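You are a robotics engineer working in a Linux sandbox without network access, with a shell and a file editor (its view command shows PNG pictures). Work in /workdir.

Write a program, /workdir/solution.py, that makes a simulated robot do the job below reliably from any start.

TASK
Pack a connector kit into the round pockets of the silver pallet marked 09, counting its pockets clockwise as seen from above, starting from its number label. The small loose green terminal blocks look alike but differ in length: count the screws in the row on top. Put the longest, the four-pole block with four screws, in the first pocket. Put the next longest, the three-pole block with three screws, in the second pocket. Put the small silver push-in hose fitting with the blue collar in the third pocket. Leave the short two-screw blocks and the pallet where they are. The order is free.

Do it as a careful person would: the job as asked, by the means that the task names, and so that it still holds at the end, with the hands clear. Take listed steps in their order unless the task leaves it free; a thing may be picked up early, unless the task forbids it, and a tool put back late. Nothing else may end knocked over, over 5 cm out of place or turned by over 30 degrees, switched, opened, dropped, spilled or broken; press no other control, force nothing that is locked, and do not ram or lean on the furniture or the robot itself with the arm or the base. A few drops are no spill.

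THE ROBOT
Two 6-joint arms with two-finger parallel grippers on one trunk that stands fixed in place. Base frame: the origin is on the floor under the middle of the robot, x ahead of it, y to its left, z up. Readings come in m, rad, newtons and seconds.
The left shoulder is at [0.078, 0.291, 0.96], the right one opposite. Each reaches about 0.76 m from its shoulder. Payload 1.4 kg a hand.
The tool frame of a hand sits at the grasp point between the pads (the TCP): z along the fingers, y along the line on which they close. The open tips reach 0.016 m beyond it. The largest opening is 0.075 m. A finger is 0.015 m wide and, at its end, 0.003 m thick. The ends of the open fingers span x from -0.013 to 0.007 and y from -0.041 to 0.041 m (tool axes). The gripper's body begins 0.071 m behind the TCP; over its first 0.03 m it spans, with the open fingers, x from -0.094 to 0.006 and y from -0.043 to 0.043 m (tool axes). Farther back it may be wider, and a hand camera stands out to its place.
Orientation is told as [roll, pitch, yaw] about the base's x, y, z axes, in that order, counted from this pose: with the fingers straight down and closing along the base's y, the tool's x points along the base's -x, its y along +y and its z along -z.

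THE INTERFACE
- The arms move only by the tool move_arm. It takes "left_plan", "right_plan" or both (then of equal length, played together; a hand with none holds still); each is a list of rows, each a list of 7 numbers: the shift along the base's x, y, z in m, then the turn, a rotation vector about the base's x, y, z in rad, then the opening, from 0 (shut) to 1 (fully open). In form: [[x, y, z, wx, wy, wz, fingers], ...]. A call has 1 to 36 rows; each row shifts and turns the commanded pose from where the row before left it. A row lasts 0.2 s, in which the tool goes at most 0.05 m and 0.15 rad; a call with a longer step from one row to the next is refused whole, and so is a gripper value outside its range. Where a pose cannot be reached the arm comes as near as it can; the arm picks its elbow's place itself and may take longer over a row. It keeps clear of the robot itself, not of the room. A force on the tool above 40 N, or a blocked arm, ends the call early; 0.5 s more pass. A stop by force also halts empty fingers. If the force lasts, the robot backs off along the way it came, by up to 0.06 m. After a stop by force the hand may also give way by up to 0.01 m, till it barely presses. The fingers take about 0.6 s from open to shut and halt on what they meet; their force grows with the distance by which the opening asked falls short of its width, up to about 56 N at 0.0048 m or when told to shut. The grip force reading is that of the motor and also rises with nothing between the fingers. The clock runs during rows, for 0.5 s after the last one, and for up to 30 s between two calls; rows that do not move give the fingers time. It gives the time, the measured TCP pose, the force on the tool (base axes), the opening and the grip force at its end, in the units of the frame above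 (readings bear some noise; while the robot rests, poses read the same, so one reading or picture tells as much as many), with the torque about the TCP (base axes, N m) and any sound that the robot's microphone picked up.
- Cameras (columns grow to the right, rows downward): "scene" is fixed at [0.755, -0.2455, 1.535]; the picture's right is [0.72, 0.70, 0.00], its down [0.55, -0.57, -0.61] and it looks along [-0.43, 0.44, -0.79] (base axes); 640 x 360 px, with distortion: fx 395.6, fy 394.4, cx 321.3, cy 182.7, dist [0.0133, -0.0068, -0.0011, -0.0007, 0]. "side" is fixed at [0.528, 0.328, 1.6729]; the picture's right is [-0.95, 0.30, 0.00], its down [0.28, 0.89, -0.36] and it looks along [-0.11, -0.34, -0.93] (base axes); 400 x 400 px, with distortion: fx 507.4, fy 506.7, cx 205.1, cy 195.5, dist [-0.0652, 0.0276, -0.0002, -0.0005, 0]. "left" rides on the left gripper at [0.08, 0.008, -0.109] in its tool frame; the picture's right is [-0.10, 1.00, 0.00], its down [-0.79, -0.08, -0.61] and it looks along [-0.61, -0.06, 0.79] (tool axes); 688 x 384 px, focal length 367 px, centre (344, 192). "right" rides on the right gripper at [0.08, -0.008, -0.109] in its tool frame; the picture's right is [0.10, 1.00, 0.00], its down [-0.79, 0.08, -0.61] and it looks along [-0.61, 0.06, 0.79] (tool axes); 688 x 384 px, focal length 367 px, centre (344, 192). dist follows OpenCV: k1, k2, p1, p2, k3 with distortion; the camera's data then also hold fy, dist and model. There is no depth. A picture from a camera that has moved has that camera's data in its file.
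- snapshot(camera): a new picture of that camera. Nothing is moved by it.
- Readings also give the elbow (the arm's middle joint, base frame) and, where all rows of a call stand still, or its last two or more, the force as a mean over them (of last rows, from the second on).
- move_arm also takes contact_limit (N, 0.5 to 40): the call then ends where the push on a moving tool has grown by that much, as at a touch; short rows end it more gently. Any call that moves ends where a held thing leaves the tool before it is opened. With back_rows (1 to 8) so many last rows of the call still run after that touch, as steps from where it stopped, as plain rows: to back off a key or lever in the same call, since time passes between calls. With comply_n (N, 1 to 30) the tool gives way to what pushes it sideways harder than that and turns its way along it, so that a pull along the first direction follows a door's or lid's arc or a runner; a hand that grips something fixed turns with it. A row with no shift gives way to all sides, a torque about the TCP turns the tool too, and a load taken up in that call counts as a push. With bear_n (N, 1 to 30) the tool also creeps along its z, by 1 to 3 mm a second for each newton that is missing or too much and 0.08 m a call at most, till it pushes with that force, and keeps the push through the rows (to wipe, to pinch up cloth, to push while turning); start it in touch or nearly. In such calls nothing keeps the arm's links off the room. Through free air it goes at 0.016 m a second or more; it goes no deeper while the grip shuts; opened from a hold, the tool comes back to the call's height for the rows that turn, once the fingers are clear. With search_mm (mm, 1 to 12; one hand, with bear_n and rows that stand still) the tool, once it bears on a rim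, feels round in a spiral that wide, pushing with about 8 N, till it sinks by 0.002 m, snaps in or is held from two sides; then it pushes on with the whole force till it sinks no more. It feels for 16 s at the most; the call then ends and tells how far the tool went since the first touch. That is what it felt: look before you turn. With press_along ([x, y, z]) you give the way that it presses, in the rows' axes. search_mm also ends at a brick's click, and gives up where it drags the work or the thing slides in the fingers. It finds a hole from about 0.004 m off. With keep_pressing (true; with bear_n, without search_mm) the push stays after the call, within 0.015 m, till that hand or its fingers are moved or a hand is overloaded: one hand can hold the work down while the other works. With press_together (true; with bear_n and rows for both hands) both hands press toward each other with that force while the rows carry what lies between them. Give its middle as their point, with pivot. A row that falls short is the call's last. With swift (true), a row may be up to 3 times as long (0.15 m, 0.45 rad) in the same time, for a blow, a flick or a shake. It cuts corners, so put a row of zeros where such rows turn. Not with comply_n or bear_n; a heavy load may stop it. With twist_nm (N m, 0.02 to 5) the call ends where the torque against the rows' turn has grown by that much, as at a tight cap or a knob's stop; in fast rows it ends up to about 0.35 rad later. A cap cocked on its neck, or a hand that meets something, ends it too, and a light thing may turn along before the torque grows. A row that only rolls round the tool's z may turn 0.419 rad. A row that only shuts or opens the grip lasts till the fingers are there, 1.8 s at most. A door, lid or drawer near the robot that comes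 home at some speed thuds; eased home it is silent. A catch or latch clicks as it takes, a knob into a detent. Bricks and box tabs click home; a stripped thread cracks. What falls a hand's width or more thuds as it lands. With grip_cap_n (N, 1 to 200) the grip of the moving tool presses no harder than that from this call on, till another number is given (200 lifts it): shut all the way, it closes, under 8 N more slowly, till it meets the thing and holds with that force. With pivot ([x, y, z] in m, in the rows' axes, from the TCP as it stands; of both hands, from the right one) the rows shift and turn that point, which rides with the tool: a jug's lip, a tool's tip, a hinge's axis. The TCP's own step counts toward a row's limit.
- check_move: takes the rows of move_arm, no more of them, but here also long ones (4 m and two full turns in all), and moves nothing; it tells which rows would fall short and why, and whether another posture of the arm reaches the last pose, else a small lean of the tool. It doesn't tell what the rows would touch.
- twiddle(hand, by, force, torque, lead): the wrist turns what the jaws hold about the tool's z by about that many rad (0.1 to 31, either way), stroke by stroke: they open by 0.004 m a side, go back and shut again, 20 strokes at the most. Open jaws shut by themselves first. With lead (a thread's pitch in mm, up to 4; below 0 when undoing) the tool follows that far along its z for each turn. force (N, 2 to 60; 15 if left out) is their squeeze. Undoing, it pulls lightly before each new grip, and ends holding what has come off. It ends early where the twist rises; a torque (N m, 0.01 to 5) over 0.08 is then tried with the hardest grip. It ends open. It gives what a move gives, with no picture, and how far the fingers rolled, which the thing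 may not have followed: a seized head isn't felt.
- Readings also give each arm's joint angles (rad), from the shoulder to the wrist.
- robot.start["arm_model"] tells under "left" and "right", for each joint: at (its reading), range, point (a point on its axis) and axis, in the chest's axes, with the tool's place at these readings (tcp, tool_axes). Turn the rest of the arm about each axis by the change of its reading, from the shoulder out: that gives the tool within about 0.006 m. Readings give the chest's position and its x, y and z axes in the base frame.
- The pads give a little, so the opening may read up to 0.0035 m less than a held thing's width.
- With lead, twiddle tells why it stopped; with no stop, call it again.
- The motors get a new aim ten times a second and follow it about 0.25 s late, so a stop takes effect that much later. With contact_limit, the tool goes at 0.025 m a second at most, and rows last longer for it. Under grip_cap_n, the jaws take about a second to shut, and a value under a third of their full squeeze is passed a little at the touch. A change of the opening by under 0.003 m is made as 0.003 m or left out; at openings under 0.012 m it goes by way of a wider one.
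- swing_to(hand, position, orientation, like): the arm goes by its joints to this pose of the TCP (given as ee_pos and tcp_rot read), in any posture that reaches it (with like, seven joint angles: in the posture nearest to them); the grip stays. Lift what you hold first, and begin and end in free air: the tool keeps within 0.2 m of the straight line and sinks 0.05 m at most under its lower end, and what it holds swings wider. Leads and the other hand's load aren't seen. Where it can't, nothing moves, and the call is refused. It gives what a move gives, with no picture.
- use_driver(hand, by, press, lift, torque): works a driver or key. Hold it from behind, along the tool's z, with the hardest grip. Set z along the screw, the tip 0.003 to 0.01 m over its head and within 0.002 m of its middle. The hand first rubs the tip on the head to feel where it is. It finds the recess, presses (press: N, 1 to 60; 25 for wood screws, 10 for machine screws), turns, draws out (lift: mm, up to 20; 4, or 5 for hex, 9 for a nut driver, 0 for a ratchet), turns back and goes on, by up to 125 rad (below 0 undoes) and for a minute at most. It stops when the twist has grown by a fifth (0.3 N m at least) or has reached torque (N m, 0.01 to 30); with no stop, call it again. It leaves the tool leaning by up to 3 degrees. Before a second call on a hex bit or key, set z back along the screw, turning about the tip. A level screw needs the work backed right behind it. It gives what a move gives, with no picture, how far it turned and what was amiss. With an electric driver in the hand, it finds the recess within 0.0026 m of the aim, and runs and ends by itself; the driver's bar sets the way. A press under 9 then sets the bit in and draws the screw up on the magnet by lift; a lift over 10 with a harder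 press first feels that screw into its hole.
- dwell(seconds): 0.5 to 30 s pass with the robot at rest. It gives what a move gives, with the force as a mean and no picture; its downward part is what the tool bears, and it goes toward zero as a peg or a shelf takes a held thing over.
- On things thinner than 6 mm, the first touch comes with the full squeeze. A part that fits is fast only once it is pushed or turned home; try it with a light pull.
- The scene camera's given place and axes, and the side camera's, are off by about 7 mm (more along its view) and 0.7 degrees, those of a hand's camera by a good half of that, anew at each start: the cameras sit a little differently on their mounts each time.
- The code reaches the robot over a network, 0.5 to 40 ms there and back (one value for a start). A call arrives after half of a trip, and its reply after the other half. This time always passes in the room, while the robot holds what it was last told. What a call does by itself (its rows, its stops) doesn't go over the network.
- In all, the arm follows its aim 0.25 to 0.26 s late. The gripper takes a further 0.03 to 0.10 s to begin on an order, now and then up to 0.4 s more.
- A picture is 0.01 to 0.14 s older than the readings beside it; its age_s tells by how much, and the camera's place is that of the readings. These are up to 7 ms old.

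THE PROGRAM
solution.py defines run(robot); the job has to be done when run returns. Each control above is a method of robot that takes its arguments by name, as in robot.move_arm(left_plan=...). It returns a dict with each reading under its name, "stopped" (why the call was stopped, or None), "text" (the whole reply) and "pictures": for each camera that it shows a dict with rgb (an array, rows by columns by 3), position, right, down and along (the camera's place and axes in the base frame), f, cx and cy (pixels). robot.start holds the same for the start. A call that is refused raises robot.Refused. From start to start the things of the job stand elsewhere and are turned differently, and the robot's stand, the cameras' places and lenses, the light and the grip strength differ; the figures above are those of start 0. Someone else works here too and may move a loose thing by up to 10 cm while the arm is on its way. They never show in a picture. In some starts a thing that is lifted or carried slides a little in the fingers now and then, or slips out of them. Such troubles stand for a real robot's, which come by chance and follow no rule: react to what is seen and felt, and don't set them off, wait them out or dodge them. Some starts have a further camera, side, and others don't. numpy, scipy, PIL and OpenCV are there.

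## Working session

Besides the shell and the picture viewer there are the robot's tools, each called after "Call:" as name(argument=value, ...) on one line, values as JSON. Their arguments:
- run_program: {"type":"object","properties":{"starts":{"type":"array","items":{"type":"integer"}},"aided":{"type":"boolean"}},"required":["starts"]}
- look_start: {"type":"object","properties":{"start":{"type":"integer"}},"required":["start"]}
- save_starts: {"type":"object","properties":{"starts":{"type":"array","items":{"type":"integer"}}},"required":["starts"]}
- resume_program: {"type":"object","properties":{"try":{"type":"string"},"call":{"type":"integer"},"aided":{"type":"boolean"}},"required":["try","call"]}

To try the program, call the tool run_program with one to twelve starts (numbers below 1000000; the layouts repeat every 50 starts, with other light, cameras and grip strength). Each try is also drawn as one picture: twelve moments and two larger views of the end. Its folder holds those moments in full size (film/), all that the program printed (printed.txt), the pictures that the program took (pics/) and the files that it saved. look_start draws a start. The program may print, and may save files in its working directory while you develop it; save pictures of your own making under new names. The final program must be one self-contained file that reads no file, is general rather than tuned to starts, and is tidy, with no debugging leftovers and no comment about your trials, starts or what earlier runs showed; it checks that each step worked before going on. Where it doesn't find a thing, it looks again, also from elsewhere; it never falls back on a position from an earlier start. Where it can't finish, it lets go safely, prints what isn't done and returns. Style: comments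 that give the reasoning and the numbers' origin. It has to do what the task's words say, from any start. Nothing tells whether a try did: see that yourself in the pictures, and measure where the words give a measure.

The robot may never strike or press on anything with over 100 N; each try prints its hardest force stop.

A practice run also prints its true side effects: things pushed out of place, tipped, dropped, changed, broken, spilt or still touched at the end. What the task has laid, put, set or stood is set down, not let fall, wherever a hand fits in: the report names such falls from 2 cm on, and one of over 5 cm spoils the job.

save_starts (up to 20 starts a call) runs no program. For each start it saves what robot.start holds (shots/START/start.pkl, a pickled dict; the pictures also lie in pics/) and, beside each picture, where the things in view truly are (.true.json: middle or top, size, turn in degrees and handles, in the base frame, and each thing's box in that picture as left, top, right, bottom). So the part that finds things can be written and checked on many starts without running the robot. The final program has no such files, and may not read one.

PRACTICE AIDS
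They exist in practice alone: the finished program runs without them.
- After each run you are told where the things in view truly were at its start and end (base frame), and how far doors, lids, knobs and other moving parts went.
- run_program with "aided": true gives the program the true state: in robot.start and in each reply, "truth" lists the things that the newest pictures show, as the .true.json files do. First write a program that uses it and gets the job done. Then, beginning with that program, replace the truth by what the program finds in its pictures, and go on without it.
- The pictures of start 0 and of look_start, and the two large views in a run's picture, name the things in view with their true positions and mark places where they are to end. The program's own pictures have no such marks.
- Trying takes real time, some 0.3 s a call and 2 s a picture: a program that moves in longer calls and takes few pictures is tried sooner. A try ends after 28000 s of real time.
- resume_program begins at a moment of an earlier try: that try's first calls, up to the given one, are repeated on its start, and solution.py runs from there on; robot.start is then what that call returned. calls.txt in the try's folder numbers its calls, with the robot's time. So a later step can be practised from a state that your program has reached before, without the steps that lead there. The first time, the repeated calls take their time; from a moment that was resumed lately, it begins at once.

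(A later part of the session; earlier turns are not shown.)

```bash
cd /workdir && cat build.sh && wc -l src/* && cat src/a_geom.py src/b_things.py src/c_belief.py
```

```text
#!/bin/sh
cd /workdir
cat src/[a-h]_*.py > lib.py
if [ "$1" = final ]; then cp lib.py solution.py; else cat lib.py src/z_dev.py $1 > solution.py; fi
python3 -c "import solution"
  110 src/a_geom.py
  122 src/b_things.py
  152 src/c_belief.py
  324 src/d_vision.py
  146 src/e_arm.py
  111 src/f_world.py
  126 src/g_plan.py
  283 src/h_job.py
   54 src/z_dev.py
 1428 total
import contextlib
import copy
import itertools
from dataclasses import dataclass, replace

import cv2
import numpy as np
from scipy.linalg import block_diag
from scipy.ndimage import map_coordinates
from scipy.spatial.transform import Rotation

# ------------------------------------------------------------------ the robot
# Lengths in m, angles in rad, base frame unless said otherwise.

HANDS = ("left", "right")
SIDE = {"left": 1.0, "right": -1.0}
UP = np.array([0.0, 0.0, 1.0])
DOWN = np.diag([-1.0, 1.0, -1.0])  # tool axes at roll = pitch = yaw = 0
FULL_GAP = 0.075

# Link sizes, read off robot.start["arm_model"]; both arms are alike.
SHOULDER_OUT, UPPER_ARM, WRIST_LINK = 0.020, 0.264, 0.074
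FOREARM = np.array([-0.060, 0.0, 0.245])
WRIST_TO_TCP = np.array([0.044, 0.0, 0.1663])
FOREARM_LENGTH = np.linalg.norm(FOREARM)
STRAIGHT_ELBOW = np.arctan2(-FOREARM[0], FOREARM[2])
# Joint ranges less a margin for the servos' lag. The elbow stays 0.27 rad
# short of straight, where the arm could no longer correct its reach.
JOINT_LOW = np.array([-1.6, -1.3, STRAIGHT_ELBOW + 0.27, -1.45, -1.2, -1.95])
JOINT_HIGH = np.array([1.6, 1.95, 2.75, 1.48, 1.2, 1.95])


def turn(vector):
    return cv2.Rodrigues(np.asarray(vector, float))[0]


def rotvec(matrix):
    return Rotation.from_matrix(matrix).as_rotvec()


def rot_y(angle):
    c, s = np.cos(angle), np.sin(angle)
    return np.array([[c, 0, s], [0, 1, 0], [-s, 0, c]])


def rot_z(angle):
    c, s = np.cos(angle), np.sin(angle)
    return np.array([[c, -s, 0], [s, c, 0], [0, 0, 1]])


def wrap(angle, period=2 * np.pi):
    return (angle + period / 2) % period - period / 2


def tool_axes(yaw, pitch):
    """Fingers closing level, leaning forward by pitch toward the heading yaw."""
    return rot_z(yaw) @ rot_y(-pitch) @ DOWN


def arm_root(hand):
    return np.array([0.06, 0.3 * SIDE[hand], 0.96])


def heading(hand, point):
    away = np.asarray(point)[:2] - arm_root(hand)[:2]
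    return np.arctan2(away[1], away[0])


def reach(hand, point):
    return np.linalg.norm(np.asarray(point)[:2] - arm_root(hand)[:2])


def forward(hand, q):
    """TCP and tool axes for the angles base, shoulder, elbow, wrist pitch, yaw, roll."""
    base = rot_z(q[0])
    upper = base @ rot_y(q[1])
    lower = upper @ rot_y(q[2])
    wrist = lower @ rot_y(q[3])
    axes = wrist @ turn([-q[4], 0, 0]) @ rot_z(q[5])
    point = (arm_root(hand) + SHOULDER_OUT * base[:, 0] + UPPER_ARM * upper[:, 2]
             + lower @ FOREARM + WRIST_LINK * wrist[:, 2] + axes @ WRIST_TO_TCP)
    return point, axes


def inverse(hand, point, axes, least_elbow=STRAIGHT_ELBOW):
    """Closed-form inverse of forward(). Beyond reach, the wrist falls short toward the shoulder."""
    wrist = point - axes @ WRIST_TO_TCP - arm_root(hand)
    base = np.arctan2(wrist[1], wrist[0])
    local = rot_z(-base) @ axes
    lean = np.arctan2(local[0, 2], local[2, 2]) % (2 * np.pi)
    out = np.hypot(wrist[0], wrist[1]) - SHOULDER_OUT - WRIST_LINK * np.sin(lean)
    up = wrist[2] - WRIST_LINK * np.cos(lean)
    cosine = (out**2 + up**2 - UPPER_ARM**2 - FOREARM_LENGTH**2) / (2 * UPPER_ARM * FOREARM_LENGTH)
    bend = max(np.arccos(np.clip(cosine, -1, 1)), least_elbow - STRAIGHT_ELBOW)
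    shoulder = np.arctan2(out, up) - np.arctan2(FOREARM_LENGTH * np.sin(bend),
                                                UPPER_ARM + FOREARM_LENGTH * np.cos(bend))
    elbow = bend + STRAIGHT_ELBOW
    yaw = np.arcsin(np.clip(local[1, 2], -1, 1))
    rest = (rot_y(lean) @ turn([-yaw, 0, 0])).T @ local
    return np.array([base, shoulder, elbow, lean - shoulder - elbow, yaw, np.arctan2(rest[1, 0], rest[0, 0])])


def nominal_mount(hand):
    """The hand camera's place and axes (right, down, along) in the tool frame, as specified."""
    s = SIDE[hand]
    axes = [[-0.0975 * s, -0.7870, -0.6092], [0.9952, -0.0771 * s, -0.0597 * s], [0, -0.6121, 0.7908]]
    return np.array([0.080, 0.008 * s, -0.110]), Rotation.from_matrix(axes).as_matrix()


MOUNT = {hand: nominal_mount(hand) for hand in HANDS}


# ----------------------------------------------------------------- the things
# Sizes were measured in calibrated pictures of the hand cameras.

BENCH_Z, PALLET_TOP, POCKET_FLOOR = 0.780, 0.815, 0.811
WORK_AREA = np.array([[0.30, -0.45], [0.85, 0.45]])  # what the arms reach of the bench

# Pallet frame: origin amid the four pockets, x toward the number label. Seen
# from above, clockwise leads from +x to -y, which gives the pockets' order.
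POCKETS = np.array([[1, -1], [-1, -1], [-1, 1], [1, 1]]) * [0.0348, 0.0592]
POCKET_RADIUS = 0.021
LABEL = np.array([[0.046, -0.017], [0.054, 0.023]])  # corners of the print on the label
TOP_PLATE = np.array([0.058, 0.085])  # half sizes
PALLET_FOOT = np.array([[-0.068, -0.086], [0.064, 0.101]])  # corners of the black base

POLE_PITCH, BLOCK_DEPTH, BLOCK_HEIGHT = 0.00508, 0.0135, 0.014  # the green body, without pins
PINS = 0.0045  # what pins and screw heads add to the depth
SCREW_ROW = 0.0018  # the row on top lies this far off the middle
FITTING_LENGTH, FITTING_RADIUS, COLLAR_RADIUS, COLLAR_LENGTH = 0.020, 0.0062, 0.0055, 0.003

KIT = {"four-pole block": 0, "three-pole block": 1, "fitting": 2}  # and the index of its pocket


def place_points(points, pose, floor=0.0):
    """Points of a thing that stands at pose (x, y, yaw) on that floor."""
    return points @ rot_z(pose[2]).T + [pose[0], pose[1], floor]


def seen_from(pose, xy):
    """Bench positions in the frame of a thing at pose (x, y, yaw)."""
    return (np.asarray(xy)[..., :2] - pose[:2]) @ rot_z(pose[2])[:2, :2]


def circle(radius, count):
    angle = np.arange(count) * 2 * np.pi / count
    return radius * np.c_[np.cos(angle), np.sin(angle), np.zeros(count)]


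def box(low, high):
    return np.array(list(itertools.product(*zip(low, high))), float)


@dataclass(frozen=True, eq=False)
class Shape:
    """One way for a part to rest. Its origin lies on the floor, under its middle."""
    name: str
    colour: str
    painted: np.ndarray  # corners of the coloured body
    size: tuple  # along x, y, z; it is best gripped across y
    poles: int = 0  # screws that show on top
    fallen: bool = False


def all_shapes():
    shapes = []
    for poles, name in ((2, "two-pole block"), (3, "three-pole block"), (4, "four-pole block")):
        length = poles * POLE_PITCH
        x, y = BLOCK_DEPTH / 2, length / 2
        # On the side away from the pins, the last 4.5 mm are undercut by 4 mm.
        flat = np.vstack([box([-x, -y, 0], [x - 0.0045, y, BLOCK_HEIGHT]),
                          box([-x, -y, 0.004], [x, y, BLOCK_HEIGHT])])
        shapes.append(Shape(name, "green", flat, (BLOCK_DEPTH + PINS, length, BLOCK_HEIGHT), poles))
        for size in ((BLOCK_HEIGHT, length, BLOCK_DEPTH), (BLOCK_DEPTH, BLOCK_HEIGHT, length)):
            corners = box([-size[0] / 2, -size[1] / 2, 0], [size[0] / 2, size[1] / 2, size[2]])
            shapes.append(Shape(name, "green", corners, size, fallen=True))
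    width = 2 * FITTING_RADIUS
    collar = np.vstack([circle(COLLAR_RADIUS, 24) + UP * (FITTING_LENGTH - back) for back in (0, COLLAR_LENGTH)])
    lying = (collar - UP * FITTING_LENGTH / 2) @ rot_y(np.pi / 2).T + UP * FITTING_RADIUS
    shapes.append(Shape("fitting", "blue", collar, (width, width, FITTING_LENGTH)))
    shapes.append(Shape("fitting", "blue", lying, (FITTING_LENGTH, width, width), fallen=True))
    return shapes


SHAPES = all_shapes()


@dataclass(eq=False)
class Part:
    """A loose part as last seen."""
    shape: Shape
    pose: np.ndarray  # x, y, yaw
    floor: float
    distance: float  # of the camera that saw it
    whole: bool  # nothing hid it

    @property
    def place(self):
        return np.r_[self.pose[:2], self.floor]

    @property
    def middle(self):
        return self.place + UP * self.shape.size[2] / 2

    @property
    def radius(self):
        return np.hypot(*self.shape.size[:2]) / 2

    @property
    def is_sure(self):
        """From 0.3 m a pole is 6 px long, enough to count even through a soft lens."""
        return self.whole and self.distance < 0.3

    @property
    def is_round(self):
        return self.shape.name == "fitting" and not self.shape.fallen


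# A finger's silhouette in the tool frame, in mm, with y counted from the pad:
# down the outer edge on the camera's side, round the tip, up the inner back edge.
FINGER_EDGE = 1e-3 * np.array([
    [5.5, 23.2, -50.5], [5.5, 20.5, -43.5], [5.5, 17.5, -36.5], [5.5, 14.5, -29.5], [5.5, 11.5, -22.5],
    [5.5, 8.9, -16.5], [5.5, 6.9, -10.5], [5.5, 6.0, -5.5], [5.5, 5.1, -0.5], [5.5, 4.2, 4.5],
    [5.5, 3.4, 8.5], [5.5, 2.8, 12.0], [5.5, 1.0, 13.3], [-7.1, -0.1, 12.0], [-9.9, -0.2, 8.5],
    [-13.2, -0.2, 4.5], [-17.4, -0.2, -0.5], [-21.7, 0.0, -5.5], [-26.3, 0.3, -10.5],
    [-31.8, 0.7, -16.5], [-37.3, 1.1, -22.5], [-43.7, 1.6, -29.5]])
FINGER_TIP = 12  # index of the tip in FINGER_EDGE


def both_fingers(points, gap):
    points = points + [0, gap / 2, 0]
    return np.array([points, points * [1, -1, 1]])


# ------------------------------------------------- pictures and what they tell
# The readings miss the true hand by up to 20 mm and 4 degrees. Nearly all of
# that is a constant offset in each joint and in the camera's mount, so one
# Kalman filter learns these 12 errors per arm along with the places of the
# pallet and of the part in work.

JOINT_ERROR = [0.015, 0.012, 0.012, 0.040, 0.020, 0.030]  # standard deviations
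MOUNT_ERROR = [0.004, 0.003, 0.0045, 0.006, 0.006, 0.006]
VIEW_SLOP = [0.0007] * 3 + [0.002] * 3  # what that model leaves unexplained in a picture
EDGE_BIAS = 0.8  # px; blur makes all outlines of a picture a little too wide or too narrow
BASE_PLAY = 0.0026  # backlash of the base joint, to each side
GRIPPER_ROW = 315  # the gripper's body fills the picture below this row


class View:
    """A hand camera's picture and the state of the arm that took it."""

    def __init__(self, hand, picture, play, gap):
        self.hand, self.gap = hand, gap
        self.focal = picture["f"]
        self.centre = np.array([picture["cx"], picture["cy"]]) - 0.5
        frame = np.column_stack([picture["right"], picture["down"], picture["along"]])
        axes = Rotation.from_matrix(frame).as_matrix() @ MOUNT[hand][1].T
        self.q = inverse(hand, picture["position"] - axes @ MOUNT[hand][0], axes)
        self.q[0] -= play

        rgb = picture["rgb"].astype(np.float32)
        self.gray = np.log(rgb.mean(2) + 8)
        # The brighter half of any picture is bare gray bench, so it gives the white point.
        rgb = cv2.GaussianBlur(rgb, (0, 0), 0.6)
        pixels = rgb[:GRIPPER_ROW:4, ::4].reshape(-1, 3)
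        bright = pixels[pixels.mean(1) >= np.percentile(pixels.mean(1), 60)]
        bright = bright[bright.max(1) <= max(250, np.percentile(bright.max(1), 20))] + 1
        white = np.median(bright / bright.mean(1, keepdims=True), axis=0)
        red, green, blue = np.moveaxis(np.log(rgb / white + 0.08 * np.median(bright)), 2, 0)
        # Scaled so that the parts' plastic reads about 1; the bench stays under 0.25.
        self.colour = {"green": (green - (red + blue) / 2 - abs(red - blue) / 4) / 0.28,
                       "blue": (blue - np.maximum(red, green)) / 0.45}


class Camera:
    """Where a view was taken from, given an arm's 12 errors."""

    def __init__(self, view, errors, slop=np.zeros(6)):
        self.view = view
        place, axes = MOUNT[view.hand]
        self.mount = place + errors[6:9], turn(errors[9:12]) @ axes
        tcp, tool = forward(view.hand, view.q + errors[:6])
        self.place = tcp + tool @ self.mount[0] + slop[:3]
        self.axes = turn(slop[3:]) @ tool @ self.mount[1]

    def project(self, points, on_tool=False):
        place, axes = self.mount if on_tool else (self.place, self.axes)
        local = (points - place) @ axes
        return local[..., :2] / np.maximum(local[..., 2:], 0.01) * self.view.focal + self.view.centre

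    def hit(self, pixel, z):
        """The point at height z that shows at this pixel; far off if the ray doesn't sink."""
        ray = self.axes @ np.r_[(pixel - self.view.centre) / self.view.focal, 1]
        return self.place + ray * (z - self.place[2]) / min(ray[2], -1e-3)

    def clear_field(self):
        """1 where the picture shows the room, 0 on and near the gripper and the border."""
        clear = np.zeros(self.view.gray.shape, np.uint8)
        clear[:GRIPPER_ROW] = 1
        roots = np.array([[-0.080, 0.002, -0.068], [0.006, 0.034, -0.075]])
        for finger in both_fingers(np.vstack([FINGER_EDGE, roots]), self.view.gap):
            cv2.fillPoly(clear, [self.project(finger, on_tool=True).round().astype(np.int32)], 0)
        return cv2.erode(clear, np.ones((7, 7), np.uint8), borderValue=0).astype(np.float32)


def sample(image, pixels):
    """Interpolated values; 0 outside the picture."""
    return map_coordinates(image, [pixels[..., 1], pixels[..., 0]], order=1)


class Belief:
    """Mean and covariance of both arms' errors and of two poses (x, y, yaw)."""
    SLOTS = {"left": np.arange(12), "right": np.arange(12, 24),
             "pallet": np.arange(24, 27), "part": np.arange(27, 30)}

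    def __init__(self):
        self.mean = np.zeros(30)
        self.cov = np.diag(np.r_[(JOINT_ERROR + MOUNT_ERROR) * 2, np.ones(6)] ** 2)

    def __getitem__(self, name):
        return self.mean[self.SLOTS[name]]

    def camera(self, view):
        return Camera(view, self[view.hand])

    def restart(self, name, pose):
        """Take pose as a mere guess, good to 3 cm and 0.1 rad."""
        slot = self.SLOTS[name]
        self.mean[slot] = pose
        self.cov[slot, :] = self.cov[:, slot] = 0
        self.cov[slot, slot] = np.array([0.03, 0.03, 0.1]) ** 2

    def drift(self, hand, travel):
        """The offsets change a little with posture, so recent pictures count for more."""
        slot = self.SLOTS[hand][:6]
        self.cov[slot, slot] += 0.0015**2 * abs(travel)

    def accept(self, fit):
        """Carry a finished fit over to all that is correlated with it."""
        slot, size = fit.slot, len(fit.slot)
        prior = self.cov[np.ix_(slot, slot)]
        gain = np.linalg.solve(prior, self.cov[slot]).T
        self.mean += gain @ (fit.values[:size] - self.mean[slot])
        self.cov += gain @ (fit.cov[:size, :size] - prior) @ gain.T
        self.cov = (self.cov + self.cov.T) / 2


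class Fit:
    """Fits one arm's errors and one thing's pose to one view, with the belief as prior.

    A model is a function of (camera, the thing's pose, edge bias in px).
    """

    def __init__(self, belief, view, name):
        self.view = view
        self.slot = np.r_[belief.SLOTS[view.hand], belief.SLOTS[name]]
        self.prior = np.r_[belief.mean[self.slot], np.zeros(7)]
        self.cov = block_diag(belief.cov[np.ix_(self.slot, self.slot)], np.diag(np.r_[VIEW_SLOP, EDGE_BIAS] ** 2))
        self.root = np.linalg.cholesky(self.cov)
        self.shift = np.zeros(len(self.prior))  # from the prior, in standard deviations

    @property
    def values(self):
        return self.prior + self.root @ self.shift

    @property
    def surprise(self):
        return np.linalg.norm(self.shift)

    def evaluate(self, model, shift=None):
        values = self.values if shift is None else self.prior + self.root @ shift
        return model(Camera(self.view, values[:12], values[15:21]), values[12:15], values[21])

    def solve(self, misfit, rounds):
        """Gauss-Newton on a misfit in standard deviations; Cauchy weights mute outliers."""
        unit = np.eye(len(self.shift))
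        for _ in range(rounds):
            error = self.evaluate(misfit)
            slope = np.array([self.evaluate(misfit, self.shift + 1e-4 * step) - error for step in unit]) / 1e-4
            weighted = slope / (1 + (error / max(1.0, 2 * np.median(abs(error)))) ** 2)
            information = unit + weighted @ slope.T
            self.shift = self.shift - np.linalg.solve(information, self.shift + weighted @ error)
        self.cov = self.root @ np.linalg.solve(information, self.root.T)
        return self.evaluate(misfit)
```

```bash
cd /workdir && cat src/d_vision.py
```

```text
# --------------------------------------------------------------- fitting edges
# Fingers and pocket rims are both darker inside than outside. An outline is a
# model that gives pixels on such an edge and the unit normals toward the bright side.

def with_normals(pixels, ahead, bias):
    along = ahead - pixels
    along /= np.linalg.norm(along, axis=1, keepdims=True) + 1e-12
    normals = along[:, ::-1] * [-1, 1]
    return pixels + bias * normals, normals


def finger_outline(camera, pose, bias):
    along = np.vstack([np.gradient(FINGER_EDGE[:FINGER_TIP], axis=0), [0, -0.003, 0],
                       np.gradient(FINGER_EDGE[FINGER_TIP + 1:], axis=0)])
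    points = both_fingers(FINGER_EDGE, camera.view.gap).reshape(-1, 3)
    ahead = points + 0.01 * np.vstack([along, -along * [1, -1, 1]])
    return with_normals(camera.project(points, True), camera.project(ahead, True), 0.3 * bias)


RIMS = np.vstack([circle(POCKET_RADIUS, 36) + np.r_[pocket, 0] for pocket in POCKETS])
RIMS_AHEAD = RIMS + 0.01 * np.tile(np.cross(UP, circle(POCKET_RADIUS, 36)), (4, 1))


def rim_outline(camera, pose, bias):
    # The brightness step lies 0.7 px inside the rim on average.
    return with_normals(camera.project(place_points(RIMS, pose, PALLET_TOP)),
                        camera.project(place_points(RIMS_AHEAD, pose, PALLET_TOP)), bias - 0.7)


def edge_directions(gray, blur):
    """The brightness gradient, scaled so that faint and strong edges count nearly alike."""
    smooth = cv2.GaussianBlur(gray, (0, 0), blur)
    gradient = np.array([cv2.Sobel(smooth, -1, 1, 0), cv2.Sobel(smooth, -1, 0, 1)]) / 8
    return gradient / (np.hypot(*gradient) + 0.02)


def rough_matches(fit, outline, clear):
    """Draws outlines from the prior, slides each over the picture and gives the best three."""
    shifts = np.random.default_rng(0).normal(size=(80, len(fit.shift))) * 1.1
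    shifts[0] = 0
    drawn = [fit.evaluate(outline, shift) for shift in shifts]
    usable = sample(clear, drawn[0][0]) > 0.5
    if usable.sum() < 12:
        return []
    offsets = np.array([(pixels - drawn[0][0])[usable].mean(0) for pixels, _ in drawn])
    span = int(np.clip(3 * offsets.std(0).max(), 6, 70))
    # One map for each of 16 normals: a sharp edge that faces that way scores, any other costs a little.
    x, y = edge_directions(fit.view.gray, 1.0) * clear
    strength, facing = x**2 + y**2, np.arctan2(y, x)
    maps = [np.pad(cv2.GaussianBlur(strength * (np.maximum(np.cos(facing - angle), 0) ** 6 - 0.1), (0, 0), 1.5), span)
            for angle in np.arange(16, dtype=np.float32) * np.float32(np.pi / 8)]
    height, width = clear.shape
    step = 1 + usable.sum() // 80
    matches = []
    for (pixels, normals), offset in zip(drawn, offsets):
        pixels = pixels - offset
        ways = (np.arctan2(normals[:, 1], normals[:, 0]) * 8 / np.pi).round().astype(int) % 16
        score = np.zeros((2 * span + 1,) * 2, np.float32)
        for (x, y), way in zip(pixels[::step].round().astype(int), ways[::step]):
            if 0 <= x < width and 0 <= y < height:
                score += maps[way][y:y + 2 * span + 1, x:x + 2 * span + 1]
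        row, column = np.unravel_index(score.argmax(), score.shape)
        matches.append((score.max(), pixels + [column - span, row - span]))
    return [(pixels, usable) for _, pixels in sorted(matches, key=lambda match: -match[0])[:3]]


def fit_outline(fit, outline, clear):
    """Gives the best fit, how many points lie on an edge and how many are in view."""
    gray = cv2.GaussianBlur(fit.view.gray, (0, 0), 0.7)
    best = None, 0, 0
    for goal, usable in rough_matches(fit, outline, clear):
        trial = copy.copy(fit)
        trial.solve(lambda *state: (outline(*state)[0] - goal)[usable].ravel() / 6, 3)
        for radius in (6, 4, 3, 2, 2):
            pixels, normals = trial.evaluate(outline)
            steps = np.arange(-radius - 0.5, radius + 0.51, 0.25)
            lines = pixels[:, None] + steps[:, None] * normals[:, None]
            profile = sample(gray, lines)
            rise = profile[:, 4:] - profile[:, :-4]  # over one pixel
            # While the search is wide, a strong edge must not outvote a near one.
            merit = np.minimum(rise, 0.1) + 0.1 * rise - 0.004 * abs(steps[2:-2]) if radius > 3 else rise
            found = pixels + steps[2:-2][merit.argmax(1), None] * normals
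            in_view = sample(clear, lines).min(1) > 0.99
            weight = np.clip(rise.max(1) / 0.04, 0, 1) * in_view

            def off_edge(*state):
                return np.sum((outline(*state)[0] - found) * normals, axis=1)

            trial.solve(lambda *state: off_edge(*state) * weight / (radius / 2), 2)
        hits = np.sum(weight * (abs(trial.evaluate(off_edge)) < 0.8))
        if hits > best[1]:
            best = trial, hits, in_view.sum()
    return best


def sight_fingers(belief, view):
    """Learns from the fingers' outline how the camera sits on the hand."""
    clear = np.zeros(view.gray.shape, np.float32)
    clear[:GRIPPER_ROW + 15] = 1
    fit, hits, in_view = fit_outline(Fit(belief, view, "part"), finger_outline, clear)
    good = hits > 0.7 * max(in_view, 30) and fit.surprise < 7
    if good:
        belief.accept(fit)
    return good


# ------------------------------------------------------------------ the pallet

def silver_field(camera):
    """The clear field less all that is coloured or near black, whose edges would outvote the faint rims."""
    gray = camera.view.gray
    bright = cv2.GaussianBlur(gray, (0, 0), 3) > np.percentile(gray, 85) - 0.8
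    return camera.clear_field() * bright * (cv2.dilate(np.maximum(*camera.view.colour.values()), None) < 0.5)


def sight_pallet(belief, view, field=silver_field):
    """Updates the belief from the rims; gives how many of their points showed, 0 if they aren't as expected."""
    fit, hits, in_view = fit_outline(Fit(belief, view, "pallet"), rim_outline, field(belief.camera(view)))
    if hits < 0.55 * max(in_view, 30) or fit.surprise > 7:
        return 0
    belief.accept(fit)
    return hits


def top_view(camera, image, z, cell):
    """The work area at height z as seen from straight above; rows are y, columns x."""
    x, y = np.meshgrid(*(np.arange(low, high, cell) for low, high in WORK_AREA.T))
    pixels = camera.project(np.dstack([x, y, np.full_like(x, z)])).astype(np.float32)
    return cv2.remap(image, pixels[..., 0], pixels[..., 1], cv2.INTER_LINEAR)


def guess_pallet(camera):
    """The pose, up to a half turn, at which four rings best match the pockets."""
    cell = 0.0015
    silver = cv2.erode(top_view(camera, silver_field(camera), PALLET_TOP, cell), np.ones((3, 3), np.uint8))
    x, y = edge_directions(top_view(camera, camera.view.gray, PALLET_TOP, cell), 0.7) * silver
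    # With all angles doubled, edges along a ring add up and a straight edge cancels out.
    edges = (x + 1j * y) ** 2
    x, y = np.meshgrid(*[np.arange(-18, 19)] * 2)
    ring = np.exp(-((np.hypot(x, y) - POCKET_RADIUS / cell + 1) / 2) ** 2 + 2j * np.arctan2(y, x))
    rings = sum(cv2.filter2D(np.float32(part(edges)), -1, part(ring)) for part in (np.real, np.imag))
    # An arm that isn't calibrated yet stretches the pattern by up to a tenth.
    rings = cv2.GaussianBlur(cv2.dilate(np.maximum(rings, 0) ** 2, np.ones((7, 7), np.uint8)), (0, 0), 1.5)
    # A ring may well lie where the view doesn't reach, so that counts for more than bare bench.
    rings = np.maximum(rings, 0.1 * rings.max() * (top_view(camera, camera.clear_field(), PALLET_TOP, cell) < 0.5))
    best = -np.inf, None
    for yaw in np.radians(np.arange(0, 180, 3)):
        steps = (POCKETS @ rot_z(yaw)[:2, :2].T / cell).round().astype(int)
        score = sum(np.roll(rings, -step[::-1], (0, 1)) for step in steps)
        row, column = np.unravel_index(score.argmax(), score.shape)
        if score.max() > best[0]:
            best = score.max(), np.r_[WORK_AREA[0] + cell * np.array([column, row]), yaw]
    return best[1]


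def label_evidence(camera, pose):
    """Above 0 if the dark print lies on the +x side of pose, below 0 if on the other."""
    x, y = np.meshgrid(*(np.arange(low, high, 0.0005) for low, high in LABEL.T))
    patch = np.c_[x.ravel(), y.ravel(), np.zeros(x.size)]
    clear, contrast = camera.clear_field(), []
    for half_turn in (0, np.pi):
        pixels = camera.project(place_points(patch, pose + [0, 0, half_turn], PALLET_TOP))
        if sample(clear, pixels).min() < 0.5:
            return 0.0
        contrast.append(np.diff(np.percentile(sample(camera.view.gray, pixels), [10, 90]))[0])
    return contrast[0] - contrast[1]


def floor_at(pallet, xy):
    local = seen_from(pallet, xy)
    if np.linalg.norm(local - POCKETS, axis=1).min() < POCKET_RADIUS - 0.005:
        return POCKET_FLOOR
    return PALLET_TOP if (abs(local) < TOP_PLATE).all() else BENCH_Z


# ------------------------------------------------------------------- the parts
# The coloured bodies are convex, so an outline is told by how far it extends in
# each of 24 directions. A direction whose farthest point is hidden is left out.

DIRECTIONS = circle(1.0, 24)[:, :2]


@dataclass
class Blob:
    colour: str
    centre: np.ndarray
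    directions: np.ndarray
    extents: np.ndarray
    alone: bool  # unlike the things on boards and in trays, it has little colour round it


def find_blobs(camera):
    """The green and the blue patches of a view."""
    view, clear = camera.view, camera.clear_field()
    coloured = np.maximum(*view.colour.values()) > 0.35
    blobs = []
    for colour, strength in view.colour.items():
        # A glinting row of screws cuts a block's patch in two, by up to 6 px.
        mask = cv2.morphologyEx((strength > 0.35).astype(np.uint8), cv2.MORPH_CLOSE, np.ones((7, 7), np.uint8))
        _, labels, stats, centres = cv2.connectedComponentsWithStats(mask)
        for label, (x, y, width, height, area) in enumerate(stats):
            if label == 0 or area < 12 or max(width, height) > 130:
                continue
            corner = np.maximum([x - 8, y - 8], 0)
            window = np.s_[corner[1]:y + height + 8, corner[0]:x + width + 8]
            own = (labels[window] == label).astype(np.uint8)
            near, around = (cv2.dilate(own, np.ones((size, size), np.uint8)) > 0 for size in (5, 15))
            if strength[window][own > 0].max() < 0.6:
                continue
            fine = cv2.resize(strength[window] * near, None, fx=4, fy=4, interpolation=cv2.INTER_LINEAR)
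            points = (np.argwhere(fine > 0.4)[:, ::-1] + 0.5) / 4 - 0.5 + corner
            spread = points @ DIRECTIONS.T
            # Along a straight side, the whole side has to be in view.
            hidden = sample(clear, points) < 0.5
            seen = ~(hidden[:, None] & (spread > spread.max(0) - 0.5)).any(0)
            if seen.sum() >= 12:
                alone = coloured[window][around & ~near].mean() < 0.25
                blobs.append(Blob(colour, centres[label], DIRECTIONS[seen], spread.max(0)[seen], alone))
    return blobs


def extent_error(blob, pixels):
    """By how many px the outline of these pixels passes the blob's, direction by direction."""
    return (pixels @ blob.directions.T).max(-2) - blob.extents


def screw_contrast(camera, part):
    """How much paler the top is on each screw than on the plastic beside it; the weakest counts."""
    poles = part.shape.poles
    y = (np.arange(2 * poles - 1) - poles + 1) * POLE_PITCH / 2
    row = np.c_[np.full_like(y, -SCREW_ROW), y, np.full_like(y, BLOCK_HEIGHT)]
    best = -1.0
    for nudge in itertools.product((-0.0007, 0, 0.0007), (-0.0007, 0, 0.0007), [0]):
        green = sample(camera.view.colour["green"], camera.project(place_points(row + nudge, part.pose, part.floor)))
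        screws, between = green[::2], green[1::2]
        best = max(best, (between - np.maximum(screws[:-1], screws[1:])).min())
    return best


def barrel_contrast(camera, part):
    """How much the fitting's metal body differs from what lies to both sides of it."""
    axis = np.array([1.0, 0, 0]) if part.shape.fallen else UP
    middle = UP * part.shape.size[2] / 2
    spine = place_points(middle + np.linspace(-0.008, 0.003, 8)[:, None] * axis, part.pose, part.floor)
    across = np.cross(spine[-1] - spine[0], spine[0] - camera.place)
    across *= FITTING_RADIUS / np.linalg.norm(across)
    steps = np.linspace(0.6, 1.4, 7)[:, None, None]
    sides = [sample(camera.view.gray, camera.project(spine + side * steps * across)) for side in (1, -1)]
    return min(abs(gray[2:] - gray[:-2]).max(0).mean() for gray in sides)


def match_shape(camera, blob, shape, floor):
    """For each of 72 yaws, the part that would show as this blob, and the misfit in px."""
    yaws = np.radians(np.arange(0, 360, 5))
    bodies = np.array([shape.painted @ rot_z(yaw).T for yaw in yaws]) + UP * floor
    middles = (bodies.max(1) + bodies.min(1)) / 2
    height = middles[0, 2]
    places = camera.hit(blob.centre, height) - middles
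    design = np.c_[blob.directions, np.ones(len(blob.directions))]
    # Shift and edge bias are solved for; the extra row holds the bias near 0.
    solver = np.linalg.pinv(np.vstack([design, [0, 0, 2.0]]))[:, :-1]
    for _ in range(2):
        error = extent_error(blob, camera.project(bodies + places[:, None]))
        solved = error @ solver.T
        pixels = camera.project(middles + places) - solved[:, :2]
        places = np.array([camera.hit(pixel, height) for pixel in pixels]) - middles
    misfit = np.sqrt(np.mean((error - solved @ design.T) ** 2, axis=1) + 0.15 * solved[:, 2] ** 2)
    distance = np.linalg.norm(places[0] + middles[0] - camera.place)
    whole = len(blob.directions) == len(DIRECTIONS)
    return [Part(shape, np.r_[place[:2], yaw], floor, distance, whole) for place, yaw in zip(places, yaws)], misfit


def identify(camera, blob, pallet):
    """The part that best explains a blob, or None.

    Blocks are told apart by their outline and by the screws on top, and a fitting
    that stands from one that lies by where its metal body shows.
    """
    best, best_cost = None, np.inf
    for floor in (BENCH_Z, POCKET_FLOOR, PALLET_TOP):
        spot = camera.hit(blob.centre, floor + 0.01)[:2]
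        if (spot < WORK_AREA[0]).any() or (spot > WORK_AREA[1]).any():
            continue
        if floor > BENCH_Z and (abs(seen_from(pallet, spot)) > TOP_PLATE + 0.02).any():
            continue
        for shape in (shape for shape in SHAPES if shape.colour == blob.colour):
            parts, misfits = match_shape(camera, blob, shape, floor)
            one_mm = 0.001 * camera.view.focal / parts[0].distance
            limit = min(misfits.min() + 0.6, max(1.2, one_mm))
            for part, misfit in zip(parts, misfits):
                if misfit > limit or floor_at(pallet, part.pose) != floor:
                    continue
                cost = misfit + 0.25 * shape.fallen
                if shape.poles:
                    cost -= 3 * np.clip(screw_contrast(camera, part), 0, 0.2)
                if shape.name == "fitting":
                    cost -= 3 * min(barrel_contrast(camera, part), 0.3)
                if cost < best_cost:
                    best, best_cost = part, cost
    return best


def sight_part(belief, view, part):
    """Updates the belief from the part's outline, if it is where the belief expects it."""
    camera = belief.camera(view)
    expected = camera.project(place_points(part.shape.painted, belief["part"], part.floor)).mean(0)
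    blobs = [blob for blob in find_blobs(camera) if blob.colour == part.shape.colour]
    if not blobs:
        return False
    blob = min(blobs, key=lambda blob: np.linalg.norm(blob.centre - expected))

    def misfit(camera, pose, bias):
        pixels = camera.project(place_points(part.shape.painted, pose, part.floor))
        return (extent_error(blob, pixels) + bias) / 1.5  # neighbouring directions err alike

    fit = Fit(belief, view, "part")
    error = fit.solve(misfit, 6)
    good = fit.surprise < 6 and np.median(abs(error)) < 1.0
    if good:
        belief.accept(fit)
        part.pose = belief["part"]
    return good
```

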